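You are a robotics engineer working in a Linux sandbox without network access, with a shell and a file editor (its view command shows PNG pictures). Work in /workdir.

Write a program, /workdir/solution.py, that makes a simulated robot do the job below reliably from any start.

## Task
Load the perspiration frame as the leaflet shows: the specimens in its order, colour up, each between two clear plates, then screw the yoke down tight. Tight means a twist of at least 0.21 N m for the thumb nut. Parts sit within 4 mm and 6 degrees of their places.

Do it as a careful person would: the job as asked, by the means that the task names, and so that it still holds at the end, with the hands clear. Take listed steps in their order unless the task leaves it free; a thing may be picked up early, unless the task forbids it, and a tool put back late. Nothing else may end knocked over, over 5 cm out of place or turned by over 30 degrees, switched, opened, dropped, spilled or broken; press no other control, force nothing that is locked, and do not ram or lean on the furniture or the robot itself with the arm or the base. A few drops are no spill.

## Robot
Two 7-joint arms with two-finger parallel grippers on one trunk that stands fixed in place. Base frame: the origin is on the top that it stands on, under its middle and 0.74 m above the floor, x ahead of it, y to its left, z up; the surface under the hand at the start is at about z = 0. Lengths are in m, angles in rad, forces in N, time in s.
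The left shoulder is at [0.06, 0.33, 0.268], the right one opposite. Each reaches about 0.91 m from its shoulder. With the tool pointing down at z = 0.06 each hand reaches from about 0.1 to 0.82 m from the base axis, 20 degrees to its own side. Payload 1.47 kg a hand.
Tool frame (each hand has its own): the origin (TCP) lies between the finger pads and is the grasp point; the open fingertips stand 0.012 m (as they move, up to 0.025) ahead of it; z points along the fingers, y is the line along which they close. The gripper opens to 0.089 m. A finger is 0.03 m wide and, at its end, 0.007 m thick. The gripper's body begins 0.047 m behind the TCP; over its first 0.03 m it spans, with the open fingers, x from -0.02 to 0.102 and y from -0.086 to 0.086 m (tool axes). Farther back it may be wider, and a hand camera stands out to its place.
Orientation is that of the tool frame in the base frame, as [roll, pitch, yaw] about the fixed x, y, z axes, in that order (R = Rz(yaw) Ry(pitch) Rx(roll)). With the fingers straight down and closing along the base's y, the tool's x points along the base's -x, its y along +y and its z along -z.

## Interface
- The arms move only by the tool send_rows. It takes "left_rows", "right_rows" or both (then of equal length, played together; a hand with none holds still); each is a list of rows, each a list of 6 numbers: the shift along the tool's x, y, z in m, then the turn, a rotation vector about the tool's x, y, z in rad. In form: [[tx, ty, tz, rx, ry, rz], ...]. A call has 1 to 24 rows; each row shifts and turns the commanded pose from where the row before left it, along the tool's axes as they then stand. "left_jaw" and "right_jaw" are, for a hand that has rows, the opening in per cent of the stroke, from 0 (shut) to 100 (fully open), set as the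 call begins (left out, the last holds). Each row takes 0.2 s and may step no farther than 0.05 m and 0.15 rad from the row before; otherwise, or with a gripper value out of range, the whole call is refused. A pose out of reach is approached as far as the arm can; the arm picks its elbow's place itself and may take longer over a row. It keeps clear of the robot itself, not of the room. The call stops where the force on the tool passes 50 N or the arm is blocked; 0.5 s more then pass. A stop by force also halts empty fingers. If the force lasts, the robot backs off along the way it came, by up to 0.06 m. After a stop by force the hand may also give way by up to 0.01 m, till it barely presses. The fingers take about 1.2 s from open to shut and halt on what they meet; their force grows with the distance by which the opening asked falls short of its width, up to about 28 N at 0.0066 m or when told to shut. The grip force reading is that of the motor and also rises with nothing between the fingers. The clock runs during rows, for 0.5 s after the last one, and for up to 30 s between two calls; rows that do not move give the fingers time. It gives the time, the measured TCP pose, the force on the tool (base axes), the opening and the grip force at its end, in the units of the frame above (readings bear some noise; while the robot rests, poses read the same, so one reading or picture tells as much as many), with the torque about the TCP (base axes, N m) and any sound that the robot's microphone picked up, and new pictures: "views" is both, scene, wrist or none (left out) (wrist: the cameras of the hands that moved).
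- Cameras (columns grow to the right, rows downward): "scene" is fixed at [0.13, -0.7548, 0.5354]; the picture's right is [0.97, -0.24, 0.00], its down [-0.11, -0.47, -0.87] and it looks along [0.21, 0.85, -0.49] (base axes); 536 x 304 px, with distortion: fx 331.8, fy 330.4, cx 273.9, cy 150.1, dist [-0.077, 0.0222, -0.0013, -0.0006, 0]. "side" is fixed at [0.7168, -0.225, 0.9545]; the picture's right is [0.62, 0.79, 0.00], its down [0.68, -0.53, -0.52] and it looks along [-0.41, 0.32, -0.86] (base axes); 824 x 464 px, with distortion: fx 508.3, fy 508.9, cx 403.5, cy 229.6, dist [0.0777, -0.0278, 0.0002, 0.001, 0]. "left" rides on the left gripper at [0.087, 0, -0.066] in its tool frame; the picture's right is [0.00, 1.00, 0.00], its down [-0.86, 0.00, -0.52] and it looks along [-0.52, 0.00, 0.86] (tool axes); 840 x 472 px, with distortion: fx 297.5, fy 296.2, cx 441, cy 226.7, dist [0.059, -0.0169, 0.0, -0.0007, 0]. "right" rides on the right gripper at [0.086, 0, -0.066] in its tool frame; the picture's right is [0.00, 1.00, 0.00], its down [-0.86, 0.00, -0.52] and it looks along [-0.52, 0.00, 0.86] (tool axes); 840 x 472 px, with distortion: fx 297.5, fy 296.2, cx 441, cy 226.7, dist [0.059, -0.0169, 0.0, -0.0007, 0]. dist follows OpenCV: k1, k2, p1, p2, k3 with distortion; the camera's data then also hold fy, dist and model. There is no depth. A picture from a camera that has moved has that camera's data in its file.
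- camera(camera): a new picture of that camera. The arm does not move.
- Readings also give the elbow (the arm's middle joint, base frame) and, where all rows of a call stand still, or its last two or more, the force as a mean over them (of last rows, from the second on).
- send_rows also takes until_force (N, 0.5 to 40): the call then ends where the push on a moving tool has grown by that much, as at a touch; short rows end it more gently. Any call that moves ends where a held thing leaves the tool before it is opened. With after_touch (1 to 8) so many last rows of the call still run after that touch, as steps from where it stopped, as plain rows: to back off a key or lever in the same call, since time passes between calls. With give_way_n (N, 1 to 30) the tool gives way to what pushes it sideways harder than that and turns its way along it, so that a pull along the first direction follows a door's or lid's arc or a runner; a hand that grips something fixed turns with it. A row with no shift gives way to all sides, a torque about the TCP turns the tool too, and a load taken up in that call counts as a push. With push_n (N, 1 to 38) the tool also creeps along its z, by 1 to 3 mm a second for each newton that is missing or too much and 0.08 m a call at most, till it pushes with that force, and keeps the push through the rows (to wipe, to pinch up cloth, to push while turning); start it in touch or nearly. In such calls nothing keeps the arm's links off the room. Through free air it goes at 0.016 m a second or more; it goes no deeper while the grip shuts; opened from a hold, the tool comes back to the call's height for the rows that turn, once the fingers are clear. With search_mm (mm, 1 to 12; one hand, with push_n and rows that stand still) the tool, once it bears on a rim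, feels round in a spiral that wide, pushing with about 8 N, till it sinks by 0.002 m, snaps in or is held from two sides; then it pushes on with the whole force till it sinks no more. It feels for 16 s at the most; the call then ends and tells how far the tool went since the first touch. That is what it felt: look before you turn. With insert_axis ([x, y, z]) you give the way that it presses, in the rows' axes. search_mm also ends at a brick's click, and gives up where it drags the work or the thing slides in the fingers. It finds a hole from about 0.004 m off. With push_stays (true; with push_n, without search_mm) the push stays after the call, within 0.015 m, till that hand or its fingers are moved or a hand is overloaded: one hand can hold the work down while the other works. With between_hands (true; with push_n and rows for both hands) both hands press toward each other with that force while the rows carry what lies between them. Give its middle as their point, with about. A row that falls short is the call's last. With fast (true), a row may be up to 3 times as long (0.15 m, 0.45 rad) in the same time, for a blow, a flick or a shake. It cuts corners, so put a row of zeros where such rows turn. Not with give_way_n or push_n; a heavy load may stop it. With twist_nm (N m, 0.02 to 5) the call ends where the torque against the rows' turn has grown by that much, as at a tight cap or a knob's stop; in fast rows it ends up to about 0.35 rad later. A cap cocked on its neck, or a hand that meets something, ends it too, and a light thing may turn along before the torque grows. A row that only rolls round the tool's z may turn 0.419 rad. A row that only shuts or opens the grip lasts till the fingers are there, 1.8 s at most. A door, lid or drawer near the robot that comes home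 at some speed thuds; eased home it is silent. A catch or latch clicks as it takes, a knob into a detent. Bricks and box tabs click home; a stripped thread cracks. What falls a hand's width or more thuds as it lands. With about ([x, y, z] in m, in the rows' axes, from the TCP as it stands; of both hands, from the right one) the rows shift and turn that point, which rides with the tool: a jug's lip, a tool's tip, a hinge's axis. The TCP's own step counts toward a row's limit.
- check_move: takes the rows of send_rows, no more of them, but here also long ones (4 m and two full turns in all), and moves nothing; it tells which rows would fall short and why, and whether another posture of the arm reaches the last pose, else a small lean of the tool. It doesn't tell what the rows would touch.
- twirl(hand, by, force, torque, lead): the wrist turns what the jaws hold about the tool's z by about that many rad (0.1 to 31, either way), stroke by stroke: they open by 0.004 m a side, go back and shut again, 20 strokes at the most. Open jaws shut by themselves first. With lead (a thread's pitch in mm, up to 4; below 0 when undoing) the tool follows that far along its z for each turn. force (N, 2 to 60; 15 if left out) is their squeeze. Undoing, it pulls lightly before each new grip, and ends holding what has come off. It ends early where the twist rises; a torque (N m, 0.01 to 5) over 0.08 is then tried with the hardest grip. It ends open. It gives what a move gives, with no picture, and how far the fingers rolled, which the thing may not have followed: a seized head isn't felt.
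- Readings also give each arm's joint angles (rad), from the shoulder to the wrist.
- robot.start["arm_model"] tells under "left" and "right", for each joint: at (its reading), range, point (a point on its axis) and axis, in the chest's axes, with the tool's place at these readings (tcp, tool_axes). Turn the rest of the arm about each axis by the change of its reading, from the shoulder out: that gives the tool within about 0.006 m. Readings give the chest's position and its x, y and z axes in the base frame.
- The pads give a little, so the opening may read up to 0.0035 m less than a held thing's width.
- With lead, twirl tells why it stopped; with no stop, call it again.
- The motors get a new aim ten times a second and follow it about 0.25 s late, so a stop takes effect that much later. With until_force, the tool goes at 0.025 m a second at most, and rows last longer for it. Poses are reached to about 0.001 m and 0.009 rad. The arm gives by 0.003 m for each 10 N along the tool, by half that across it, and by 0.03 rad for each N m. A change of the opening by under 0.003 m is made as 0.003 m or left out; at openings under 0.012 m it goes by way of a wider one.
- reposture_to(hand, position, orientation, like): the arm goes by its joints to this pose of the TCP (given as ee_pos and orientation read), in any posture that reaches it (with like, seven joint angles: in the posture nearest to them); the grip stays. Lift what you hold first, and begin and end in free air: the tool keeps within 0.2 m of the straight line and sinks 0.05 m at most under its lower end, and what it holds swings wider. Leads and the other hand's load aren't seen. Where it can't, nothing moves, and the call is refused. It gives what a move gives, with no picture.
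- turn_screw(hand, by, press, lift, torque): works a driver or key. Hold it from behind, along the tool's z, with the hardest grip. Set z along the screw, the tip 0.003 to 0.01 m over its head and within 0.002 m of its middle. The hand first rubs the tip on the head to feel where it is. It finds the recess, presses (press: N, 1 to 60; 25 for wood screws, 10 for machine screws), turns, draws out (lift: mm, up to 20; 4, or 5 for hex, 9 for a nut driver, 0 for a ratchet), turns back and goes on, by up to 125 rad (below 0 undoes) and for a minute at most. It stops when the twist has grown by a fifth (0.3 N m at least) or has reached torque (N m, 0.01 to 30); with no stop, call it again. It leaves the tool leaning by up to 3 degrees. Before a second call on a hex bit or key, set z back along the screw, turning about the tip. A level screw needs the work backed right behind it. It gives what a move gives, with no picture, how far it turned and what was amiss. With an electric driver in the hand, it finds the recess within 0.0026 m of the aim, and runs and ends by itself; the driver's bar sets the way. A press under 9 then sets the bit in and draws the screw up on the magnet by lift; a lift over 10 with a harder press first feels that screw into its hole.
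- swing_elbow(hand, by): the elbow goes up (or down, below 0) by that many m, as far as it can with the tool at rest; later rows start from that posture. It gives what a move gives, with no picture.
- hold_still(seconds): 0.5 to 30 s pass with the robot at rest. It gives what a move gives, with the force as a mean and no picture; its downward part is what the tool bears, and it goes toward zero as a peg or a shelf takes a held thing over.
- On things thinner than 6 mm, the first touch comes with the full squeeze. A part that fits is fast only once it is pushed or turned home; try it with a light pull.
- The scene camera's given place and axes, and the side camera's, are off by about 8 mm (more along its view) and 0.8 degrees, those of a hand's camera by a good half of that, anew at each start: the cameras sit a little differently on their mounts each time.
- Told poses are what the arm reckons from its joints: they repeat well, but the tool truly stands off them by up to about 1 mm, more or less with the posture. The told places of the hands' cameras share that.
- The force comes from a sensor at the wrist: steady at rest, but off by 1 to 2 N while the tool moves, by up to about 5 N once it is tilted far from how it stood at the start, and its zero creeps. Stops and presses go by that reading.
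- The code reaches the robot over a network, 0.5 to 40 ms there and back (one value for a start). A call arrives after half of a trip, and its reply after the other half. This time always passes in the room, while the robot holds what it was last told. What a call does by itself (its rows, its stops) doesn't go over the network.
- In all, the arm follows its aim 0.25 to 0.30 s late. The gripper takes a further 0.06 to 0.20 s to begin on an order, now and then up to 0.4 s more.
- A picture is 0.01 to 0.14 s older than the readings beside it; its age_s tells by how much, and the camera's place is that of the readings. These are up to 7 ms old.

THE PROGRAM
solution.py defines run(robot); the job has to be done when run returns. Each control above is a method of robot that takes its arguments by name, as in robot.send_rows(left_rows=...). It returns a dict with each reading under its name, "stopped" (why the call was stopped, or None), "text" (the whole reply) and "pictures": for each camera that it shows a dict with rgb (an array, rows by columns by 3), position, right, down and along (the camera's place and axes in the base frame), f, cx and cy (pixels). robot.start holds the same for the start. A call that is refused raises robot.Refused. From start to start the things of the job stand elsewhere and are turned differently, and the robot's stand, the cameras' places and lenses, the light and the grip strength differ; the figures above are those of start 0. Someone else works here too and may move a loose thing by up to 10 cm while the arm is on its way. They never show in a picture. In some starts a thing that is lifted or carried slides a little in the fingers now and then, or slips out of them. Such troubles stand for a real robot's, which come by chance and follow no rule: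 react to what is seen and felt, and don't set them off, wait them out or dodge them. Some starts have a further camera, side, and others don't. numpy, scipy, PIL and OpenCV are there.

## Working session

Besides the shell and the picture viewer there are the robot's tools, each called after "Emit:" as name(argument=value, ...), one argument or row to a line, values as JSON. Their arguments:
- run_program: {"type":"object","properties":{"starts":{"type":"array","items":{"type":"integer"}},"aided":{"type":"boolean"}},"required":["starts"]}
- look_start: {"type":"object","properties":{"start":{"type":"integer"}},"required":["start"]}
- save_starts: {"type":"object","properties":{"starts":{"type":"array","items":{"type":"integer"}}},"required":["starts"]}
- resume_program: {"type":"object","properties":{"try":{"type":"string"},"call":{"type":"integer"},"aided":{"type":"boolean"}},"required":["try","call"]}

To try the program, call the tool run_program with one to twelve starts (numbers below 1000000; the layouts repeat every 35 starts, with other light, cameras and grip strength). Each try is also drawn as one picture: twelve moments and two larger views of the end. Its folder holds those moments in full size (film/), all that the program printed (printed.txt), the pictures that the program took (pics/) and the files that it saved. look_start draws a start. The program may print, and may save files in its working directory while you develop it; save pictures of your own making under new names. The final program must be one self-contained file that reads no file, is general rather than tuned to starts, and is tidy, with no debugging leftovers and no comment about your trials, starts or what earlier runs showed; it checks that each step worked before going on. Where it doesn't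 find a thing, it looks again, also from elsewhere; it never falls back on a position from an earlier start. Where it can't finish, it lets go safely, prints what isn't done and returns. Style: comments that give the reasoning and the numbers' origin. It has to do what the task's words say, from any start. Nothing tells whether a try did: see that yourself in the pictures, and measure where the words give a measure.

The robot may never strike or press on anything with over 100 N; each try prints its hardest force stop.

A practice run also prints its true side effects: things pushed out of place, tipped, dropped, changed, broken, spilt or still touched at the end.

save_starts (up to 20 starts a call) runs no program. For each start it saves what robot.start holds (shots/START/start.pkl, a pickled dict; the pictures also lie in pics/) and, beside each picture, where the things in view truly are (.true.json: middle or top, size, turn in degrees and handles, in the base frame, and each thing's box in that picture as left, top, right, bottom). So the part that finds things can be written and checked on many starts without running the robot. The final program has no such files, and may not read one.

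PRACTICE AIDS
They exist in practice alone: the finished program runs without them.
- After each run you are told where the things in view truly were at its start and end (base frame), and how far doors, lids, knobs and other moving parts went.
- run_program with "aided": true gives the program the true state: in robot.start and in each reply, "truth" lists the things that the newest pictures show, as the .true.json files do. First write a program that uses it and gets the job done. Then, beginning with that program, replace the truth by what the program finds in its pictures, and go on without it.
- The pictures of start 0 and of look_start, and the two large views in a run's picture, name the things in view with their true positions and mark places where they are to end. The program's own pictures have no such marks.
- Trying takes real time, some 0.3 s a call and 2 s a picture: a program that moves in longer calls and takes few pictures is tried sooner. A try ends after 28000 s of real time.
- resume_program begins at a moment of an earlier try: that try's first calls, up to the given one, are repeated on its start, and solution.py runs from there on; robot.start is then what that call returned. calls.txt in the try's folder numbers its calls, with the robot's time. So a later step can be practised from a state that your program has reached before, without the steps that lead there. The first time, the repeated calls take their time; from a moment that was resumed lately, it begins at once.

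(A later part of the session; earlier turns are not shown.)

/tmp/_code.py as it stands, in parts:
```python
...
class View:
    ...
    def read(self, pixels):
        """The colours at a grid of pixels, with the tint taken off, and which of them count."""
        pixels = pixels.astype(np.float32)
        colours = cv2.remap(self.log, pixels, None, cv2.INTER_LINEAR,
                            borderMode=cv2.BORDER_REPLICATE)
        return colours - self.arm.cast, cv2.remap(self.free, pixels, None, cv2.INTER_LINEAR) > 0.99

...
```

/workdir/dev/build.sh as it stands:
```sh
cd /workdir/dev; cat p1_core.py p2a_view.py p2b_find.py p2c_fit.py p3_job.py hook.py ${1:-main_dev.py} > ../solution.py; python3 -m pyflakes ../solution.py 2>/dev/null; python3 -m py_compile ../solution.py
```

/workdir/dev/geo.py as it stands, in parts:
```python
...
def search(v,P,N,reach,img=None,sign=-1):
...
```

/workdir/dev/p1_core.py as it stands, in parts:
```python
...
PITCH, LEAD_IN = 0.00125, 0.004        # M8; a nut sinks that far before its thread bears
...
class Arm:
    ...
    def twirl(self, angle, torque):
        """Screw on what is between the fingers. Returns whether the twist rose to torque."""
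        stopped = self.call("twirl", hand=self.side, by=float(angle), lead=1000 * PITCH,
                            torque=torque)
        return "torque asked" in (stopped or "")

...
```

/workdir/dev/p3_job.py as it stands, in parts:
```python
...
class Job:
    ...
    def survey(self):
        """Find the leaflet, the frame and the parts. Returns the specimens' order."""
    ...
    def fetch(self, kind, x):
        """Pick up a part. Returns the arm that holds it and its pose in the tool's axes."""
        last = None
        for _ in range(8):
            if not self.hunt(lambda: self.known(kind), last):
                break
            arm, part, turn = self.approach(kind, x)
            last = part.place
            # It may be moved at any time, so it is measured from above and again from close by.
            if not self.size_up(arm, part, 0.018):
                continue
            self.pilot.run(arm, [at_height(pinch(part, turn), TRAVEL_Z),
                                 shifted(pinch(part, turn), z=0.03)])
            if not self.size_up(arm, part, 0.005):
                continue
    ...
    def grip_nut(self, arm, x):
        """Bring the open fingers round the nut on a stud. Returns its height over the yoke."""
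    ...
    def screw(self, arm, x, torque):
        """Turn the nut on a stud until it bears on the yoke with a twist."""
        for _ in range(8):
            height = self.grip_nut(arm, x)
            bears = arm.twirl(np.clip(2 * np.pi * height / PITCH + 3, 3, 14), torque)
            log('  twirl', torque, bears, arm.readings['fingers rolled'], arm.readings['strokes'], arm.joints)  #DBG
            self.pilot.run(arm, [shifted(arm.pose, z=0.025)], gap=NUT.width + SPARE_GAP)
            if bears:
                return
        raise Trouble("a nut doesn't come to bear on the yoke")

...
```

Emit:
resume_program(
  try="014_start0",
  call=322,
  aided=true,
)

```text
start 0: the program ran to its end; ended at 1153 s after 113 calls; force stops 0; side effects: none; picture: runs/020_start0/film.png
truly, at the start (base frame, m): frame base middle [0.297, 0.099, 0.045], turned -125.0 degrees; acrylic plate middle [0.26, 0.269, 0.015], turned 20.0 degrees; webbing specimen middle [0.263, -0.204, 0.013], turned -1.0 degrees; acrylic plate middle [0.228, 0.354, 0.015], turned 20.0 degrees; webbing specimen middle [0.266, -0.058, 0.013], turned -1.0 degrees; acrylic plate middle [0.197, 0.438, 0.015], turned 20.0 degrees; webbing specimen middle [0.262, -0.277, 0.013], turned -1.0 degrees; acrylic plate middle [0.459, 0.398, 0.015], turned 13.0 degrees; webbing specimen middle [0.265, -0.131, 0.013], turned -1.0 degrees; acrylic plate middle [0.438, 0.485, 0.015], turned 13.0 degrees; pressure plate middle [0.479, 0.31, 0.023], turned 13.0 degrees; yoke bar middle [0.449, -0.105, 0.004], turned -62.0 degrees; thumb nut middle [0.404, -0.258, 0.008], turned 9.0 degrees; thumb nut middle [0.443, 0.128, 0.008], turned -60.0 degrees; plate rest middle [0.459, 0.398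, 0.006], turned -77.0 degrees; plate rest middle [0.264, -0.168, 0.006], turned -91.0 degrees
truly, at the end (base frame, m): frame base middle [0.297, 0.099, 0.045], turned -125.0 degrees; acrylic plate middle [0.298, 0.099, 0.016], turned 55.0 degrees; webbing specimen middle [0.298, 0.099, 0.02], turned 55.0 degrees; acrylic plate middle [0.297, 0.1, 0.024], turned 55.0 degrees; webbing specimen middle [0.297, 0.098, 0.028], turned 55.0 degrees; acrylic plate middle [0.297, 0.099, 0.046], turned -125.0 degrees; acrylic plate middle [0.297, 0.099, 0.031], turned -125.0 degrees; acrylic plate middle [0.297, 0.099, 0.039], turned -125.0 degrees; pressure plate middle [0.296, 0.099, 0.06], turned 55.0 degrees; yoke bar middle [0.298, 0.099, 0.074], turned -125.0 degrees; thumb nut middle [0.261, 0.048, 0.086], turned -176.0 degrees; thumb nut middle [0.333, 0.15, 0.086], turned -120.0 degrees; plate rest middle [0.228, 0.354, 0.006], turned -70.0 degrees; plate rest middle [0.459, 0.398, 0.006], turned -77.0 degrees
0 [-0.7 -0.3  1.6  0.   0.2  0. ] | true [ 0.  -0.4] foot -1.6 yaw 9.0 tilt 0
[45]   low [ 0.2 -0.8 -0.   0.1 -0.  -0.2]
[51]   aim 1.0 [ 0.2 -0.   0.9 -0.  -0.1  0. ] | true [ 0.9 -0.4] foot -1.0 yaw 9.3 tilt 0
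[51]   frame 1.0 [ 1.2 -0.4 -0. ] | true [-0.8  0.4] foot 0.0 yaw 0.4 tilt 0
[56]   nut give_way_n [-0.23  0.26 -3.18] | true [0.8 0.2] foot -0.8 yaw 11.5 tilt 0
  [57] twirl stopped: the twist at the wrist rose to the torque asked for
[60]   frame 0.97 [-0.2  0.  -0.1] | true [-0.6  0.3] foot 0.0 yaw 0.6 tilt 0
[60]   on stud 1.0 h 7.5 [ 0.25 -0.03] | true [-0.1 -0.6] foot -0.5 yaw 51.0 tilt 0
[63]   twirl 0.05 False 13.998 5 [ 0.99 -0.22 -0.04  2.64 -0.02  0.73 -2.66]
[68]   frame 0.97 [-0.1 -0.2  0. ] | true [-0.5  0.5] foot 0.0 yaw 0.6 tilt 0
[68]   on stud 1.0 h 4.5 [ 0.1  -0.17] | true [-0.2 -0.4] foot -0.5 yaw -31.0 tilt 0
[71]   twirl 0.05 False 13.195 8 [ 0.64 -0.23  0.31  2.64  0.1   0.73 -0.89]
[76]   frame 0.97 [ 0.2  0.5 -0.1] | true [-0.7  0. ] foot 0.0 yaw 0.6 tilt 0
[76]   on stud 1.0 h 2.1 [ 0.02 -0.06] | true [ 0.  -0.8] foot -0.1 yaw -66.0 tilt 0
  [79] twirl stopped: the twist at the wrist rose to the torque asked for
[79]   twirl 0.05 True 9.948 5 [ 0.62 -0.23  0.34  2.65  0.12  0.71 -0.84]
[84]   frame 0.97 [-0.1 -0.4  0. ] | true [-0.6  0.4] foot 0.0 yaw 0.6 tilt 0
[84]   on stud 0.98 h -0.2 [ 0.04 -0.22] | true [-0.2 -0.5] foot 0.2 yaw 81.0 tilt 0
  [87] twirl stopped: the twist at the wrist rose to the torque asked for
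[87]   twirl 0.16 True 0.646 2 [ 0.23 -0.29  0.75  2.64  0.28  0.73  1.46]
[91]   frame 1.0 [-0.4  0.4 -0.1] | true [-0.2  0.1] foot 0.0 yaw 0.7 tilt 0
[91]   on stud 1.0 h 0.2 [ 0.39 -0.09] | true [-0.3  0.1] foot -0.2 yaw -72.0 tilt 0
  [94] twirl stopped: the twist at the wrist rose to the torque asked for
[94]   twirl 0.32 True 0.716 2 [ 0.5  -0.28  0.08  2.71  0.04  0.71 -1.1 ]
[99]   frame 0.97 [ 0.4 -0.1  0.1] | true [-0.7  0.1] foot 0.0 yaw 0.6 tilt 0
[99]   on stud 0.98 h -0.4 [-0.02 -0.16] | true [-0.  -0.7] foot 0.4 yaw 30.0 tilt 0
  [102] twirl stopped: the twist at the wrist rose to the torque asked for
[102]   twirl 0.32 True 0.367 2 [ 0.3  -0.27  0.67  2.64  0.25  0.73  1.08]
[106]   frame 1.0 [-0.5  0.4 -0.1] | true [-0.2 -0.2] foot 0.0 yaw 0.7 tilt 0
[106]   on stud 1.0 h 0.1 [0.31 0.07] | true [-0.  -0.1] foot -1.1 yaw 69.0 tilt 0
  [109] twirl stopped: the twist at the wrist rose to the torque asked for
[109]   twirl 0.32 True 0.017 2 [ 0.52 -0.28  0.07  2.71  0.03  0.71 -1.26]
[111]   end
```

```bash
cd /workdir; cut -c1-150 runs/020_start0/printed.txt | head -60
```

```text
[0] LAY thumb nut
[3]   size thumb nut 0.92 [ 5.  -9.1 -0.8 -0.2  0.4 -0. ] | true [-0.2 -0.3] foot 0.8 yaw -60.0 tilt 0
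[5]   size thumb nut 1.0 [-0.2 -0.4  0.7 -0.3  0.2  0. ] | true [0.  0.1] foot -0.7 yaw -60.0 tilt 0
[7]   low [ 0.1  0.4  0.5  0.3 -0.1 -0.2]
[12]   aim 1.0 [ 0.  -0.   0.9  0.1  0.1  0. ] | true [-0.2 -0.6] foot -0.4 yaw 75.5 tilt 1
[12]   frame 1.0 [-0.2  0.2  0.1] | true [-0.1  0.2] foot 0.0 yaw 0.5 tilt 0
[16]   nut give_way_n [-0.41 -0.13 -3.26] | true [0.1 0.2] foot -0.7 yaw 75.5 tilt 0
[20]   frame 1.0 [-0.4  0.2  0. ] | true [ 0.3 -0.1] foot 0.0 yaw 0.5 tilt 0
[20]   on stud 0.98 h 7.2 [ 0.13 -0.21] | true [0.1 0.2] foot -0.2 yaw 15.0 tilt 0
[23]   twirl 0.05 False 13.998 6 [ 0.34 -0.31  0.25  2.71  0.13  0.73 -0.  ]
[27]   frame 1.0 [ 0.1 -0.1 -0.1] | true [0.1 0. ] foot 0.0 yaw 0.6 tilt 0
[27]   on stud 1.0 h 4.7 [ 0.25 -0.06] | true [-0.   0.3] foot -0.7 yaw -68.0 tilt 0
[30]   twirl 0.05 False 13.998 6 [ 0.71 -0.29 -0.14  2.7  -0.05  0.73 -2.51]
[34]   frame 0.97 [-0.3  0.1  0.1] | true [ 0.4 -0.1] foot 0.0 yaw 0.4 tilt 0
[34]   on stud 0.98 h 1.7 [0.18 0.  ] | true [0.2 0.3] foot -0.7 yaw 29.0 tilt 0
  [37] twirl stopped: the twist at the wrist rose to the torque asked for
[37]   twirl 0.05 True 7.575 7 [ 0.37 -0.29  0.22  2.72  0.1   0.71 -0.28]
[38] LAY thumb nut
[41]   size thumb nut 0.95 [-6.1  5.8 -0.5 -0.1  0.4 -0. ] | true [-0.7 -0.7] foot 0.5 yaw 9.0 tilt 0
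[43]   size thumb nut 1.0 [-0.7 -0.3  1.6  0.   0.2  0. ] | true [ 0.  -0.4] foot -1.6 yaw 9.0 tilt 0
[45]   low [ 0.2 -0.8 -0.   0.1 -0.  -0.2]
[51]   aim 1.0 [ 0.2 -0.   0.9 -0.  -0.1  0. ] | true [ 0.9 -0.4] foot -1.0 yaw 9.3 tilt 0
[51]   frame 1.0 [ 1.2 -0.4 -0. ] | true [-0.8  0.4] foot 0.0 yaw 0.4 tilt 0
[56]   nut give_way_n [-0.23  0.26 -3.18] | true [0.8 0.2] foot -0.8 yaw 11.5 tilt 0
  [57] twirl stopped: the twist at the wrist rose to the torque asked for
[60]   frame 0.97 [-0.2  0.  -0.1] | true [-0.6  0.3] foot 0.0 yaw 0.6 tilt 0
[60]   on stud 1.0 h 7.5 [ 0.25 -0.03] | true [-0.1 -0.6] foot -0.5 yaw 51.0 tilt 0
[63]   twirl 0.05 False 13.998 5 [ 0.99 -0.22 -0.04  2.64 -0.02  0.73 -2.66]
[68]   frame 0.97 [-0.1 -0.2  0. ] | true [-0.5  0.5] foot 0.0 yaw 0.6 tilt 0
[68]   on stud 1.0 h 4.5 [ 0.1  -0.17] | true [-0.2 -0.4] foot -0.5 yaw -31.0 tilt 0
[71]   twirl 0.05 False 13.195 8 [ 0.64 -0.23  0.31  2.64  0.1   0.73 -0.89]
[76]   frame 0.97 [ 0.2  0.5 -0.1] | true [-0.7  0. ] foot 0.0 yaw 0.6 tilt 0
[76]   on stud 1.0 h 2.1 [ 0.02 -0.06] | true [ 0.  -0.8] foot -0.1 yaw -66.0 tilt 0
  [79] twirl stopped: the twist at the wrist rose to the torque asked for
[79]   twirl 0.05 True 9.948 5 [ 0.62 -0.23  0.34  2.65  0.12  0.71 -0.84]
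[84]   frame 0.97 [-0.1 -0.4  0. ] | true [-0.6  0.4] foot 0.0 yaw 0.6 tilt 0
[84]   on stud 0.98 h -0.2 [ 0.04 -0.22] | true [-0.2 -0.5] foot 0.2 yaw 81.0 tilt 0
  [87] twirl stopped: the twist at the wrist rose to the torque asked for
[87]   twirl 0.16 True 0.646 2 [ 0.23 -0.29  0.75  2.64  0.28  0.73  1.46]
[91]   frame 1.0 [-0.4  0.4 -0.1] | true [-0.2  0.1] foot 0.0 yaw 0.7 tilt 0
[91]   on stud 1.0 h 0.2 [ 0.39 -0.09] | true [-0.3  0.1] foot -0.2 yaw -72.0 tilt 0
  [94] twirl stopped: the twist at the wrist rose to the torque asked for
[94]   twirl 0.32 True 0.716 2 [ 0.5  -0.28  0.08  2.71  0.04  0.71 -1.1 ]
[99]   frame 0.97 [ 0.4 -0.1  0.1] | true [-0.7  0.1] foot 0.0 yaw 0.6 tilt 0
[99]   on stud 0.98 h -0.4 [-0.02 -0.16] | true [-0.  -0.7] foot 0.4 yaw 30.0 tilt 0
  [102] twirl stopped: the twist at the wrist rose to the torque asked for
[102]   twirl 0.32 True 0.367 2 [ 0.3  -0.27  0.67  2.64  0.25  0.73  1.08]
[106]   frame 1.0 [-0.5  0.4 -0.1] | true [-0.2 -0.2] foot 0.0 yaw 0.7 tilt 0
[106]   on stud 1.0 h 0.1 [0.31 0.07] | true [-0.  -0.1] foot -1.1 yaw 69.0 tilt 0
  [109] twirl stopped: the twist at the wrist rose to the torque asked for
[109]   twirl 0.32 True 0.017 2 [ 0.52 -0.28  0.07  2.71  0.03  0.71 -1.26]
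[111]   end
```

```bash
cd /workdir; python3 - <<'E'
p='/workdir/dev/p3_job.py'; s=open(p).read()
s=s.replace('''        for _ in range(8):
            height = self.grip_nut(arm, x)
            bears = arm.twirl(np.clip(2 * np.pi * height / PITCH + 3, 3, 14), torque)
''','''        for _ in range(10):
            height = self.grip_nut(arm, x)
            turn = 2 * np.pi * height / PITCH       # what is left of the way down
            bears = arm.twirl(np.clip(turn + 4, 3, 15), torque)
''').replace('''            if bears:
                return
''','''            if bears and turn - arm.readings["fingers rolled"] < 6:
                return
''')
open(p,'w').write(s)
E
sh dev/build.sh; cat > tools/sumr.py <<'E'
import sys,glob,re
for pat in sys.argv[1:]:
  for d in sorted(glob.glob('/workdir/runs/'+pat+'_start*')):
    L=open(d+'/printed.txt').read().split('\n'); print('==',d.split('/')[-1],sum('LAY' in l for l in L),'lays',L[-2][:120])
    last=''
    for l in L:
        if 'LAY' in l: last=l
        hit=re.search('DROP|TROUBLE|Error|failed|stopped: (?!the twist)|sound|survey.*\(|search|RECOVER|NOTE',l)
        m=re.search(r'\]\s+(size|aim|frame|on stud) (?:[a-z ]*?)(\d\.\d+)',l)
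        if m and float(m[2])<0.6: hit=True
        m=re.search(r'aim \S+ \[(.*?)\]',l)
        if m and max(abs(float(x)) for x in m[1].split())>2.5: hit=True
        m=re.search(r'laid \| true \[(.*?)\] foot (\S+) yaw (\S+)',l)
        if m and (max(abs(float(x)) for x in m[1].split())>2 or abs(float(m[2]))>1.6 or abs(float(m[3]))>2): hit=True
        m=re.search(r'lowered \[(.*?)\]',l)
        if m and abs(float(m[1].split()[2]))>3: hit=True
        if hit:
            if last: print('   ',last); last=''
            print('   ',l[:170])
E
```

```text
(no output)
```

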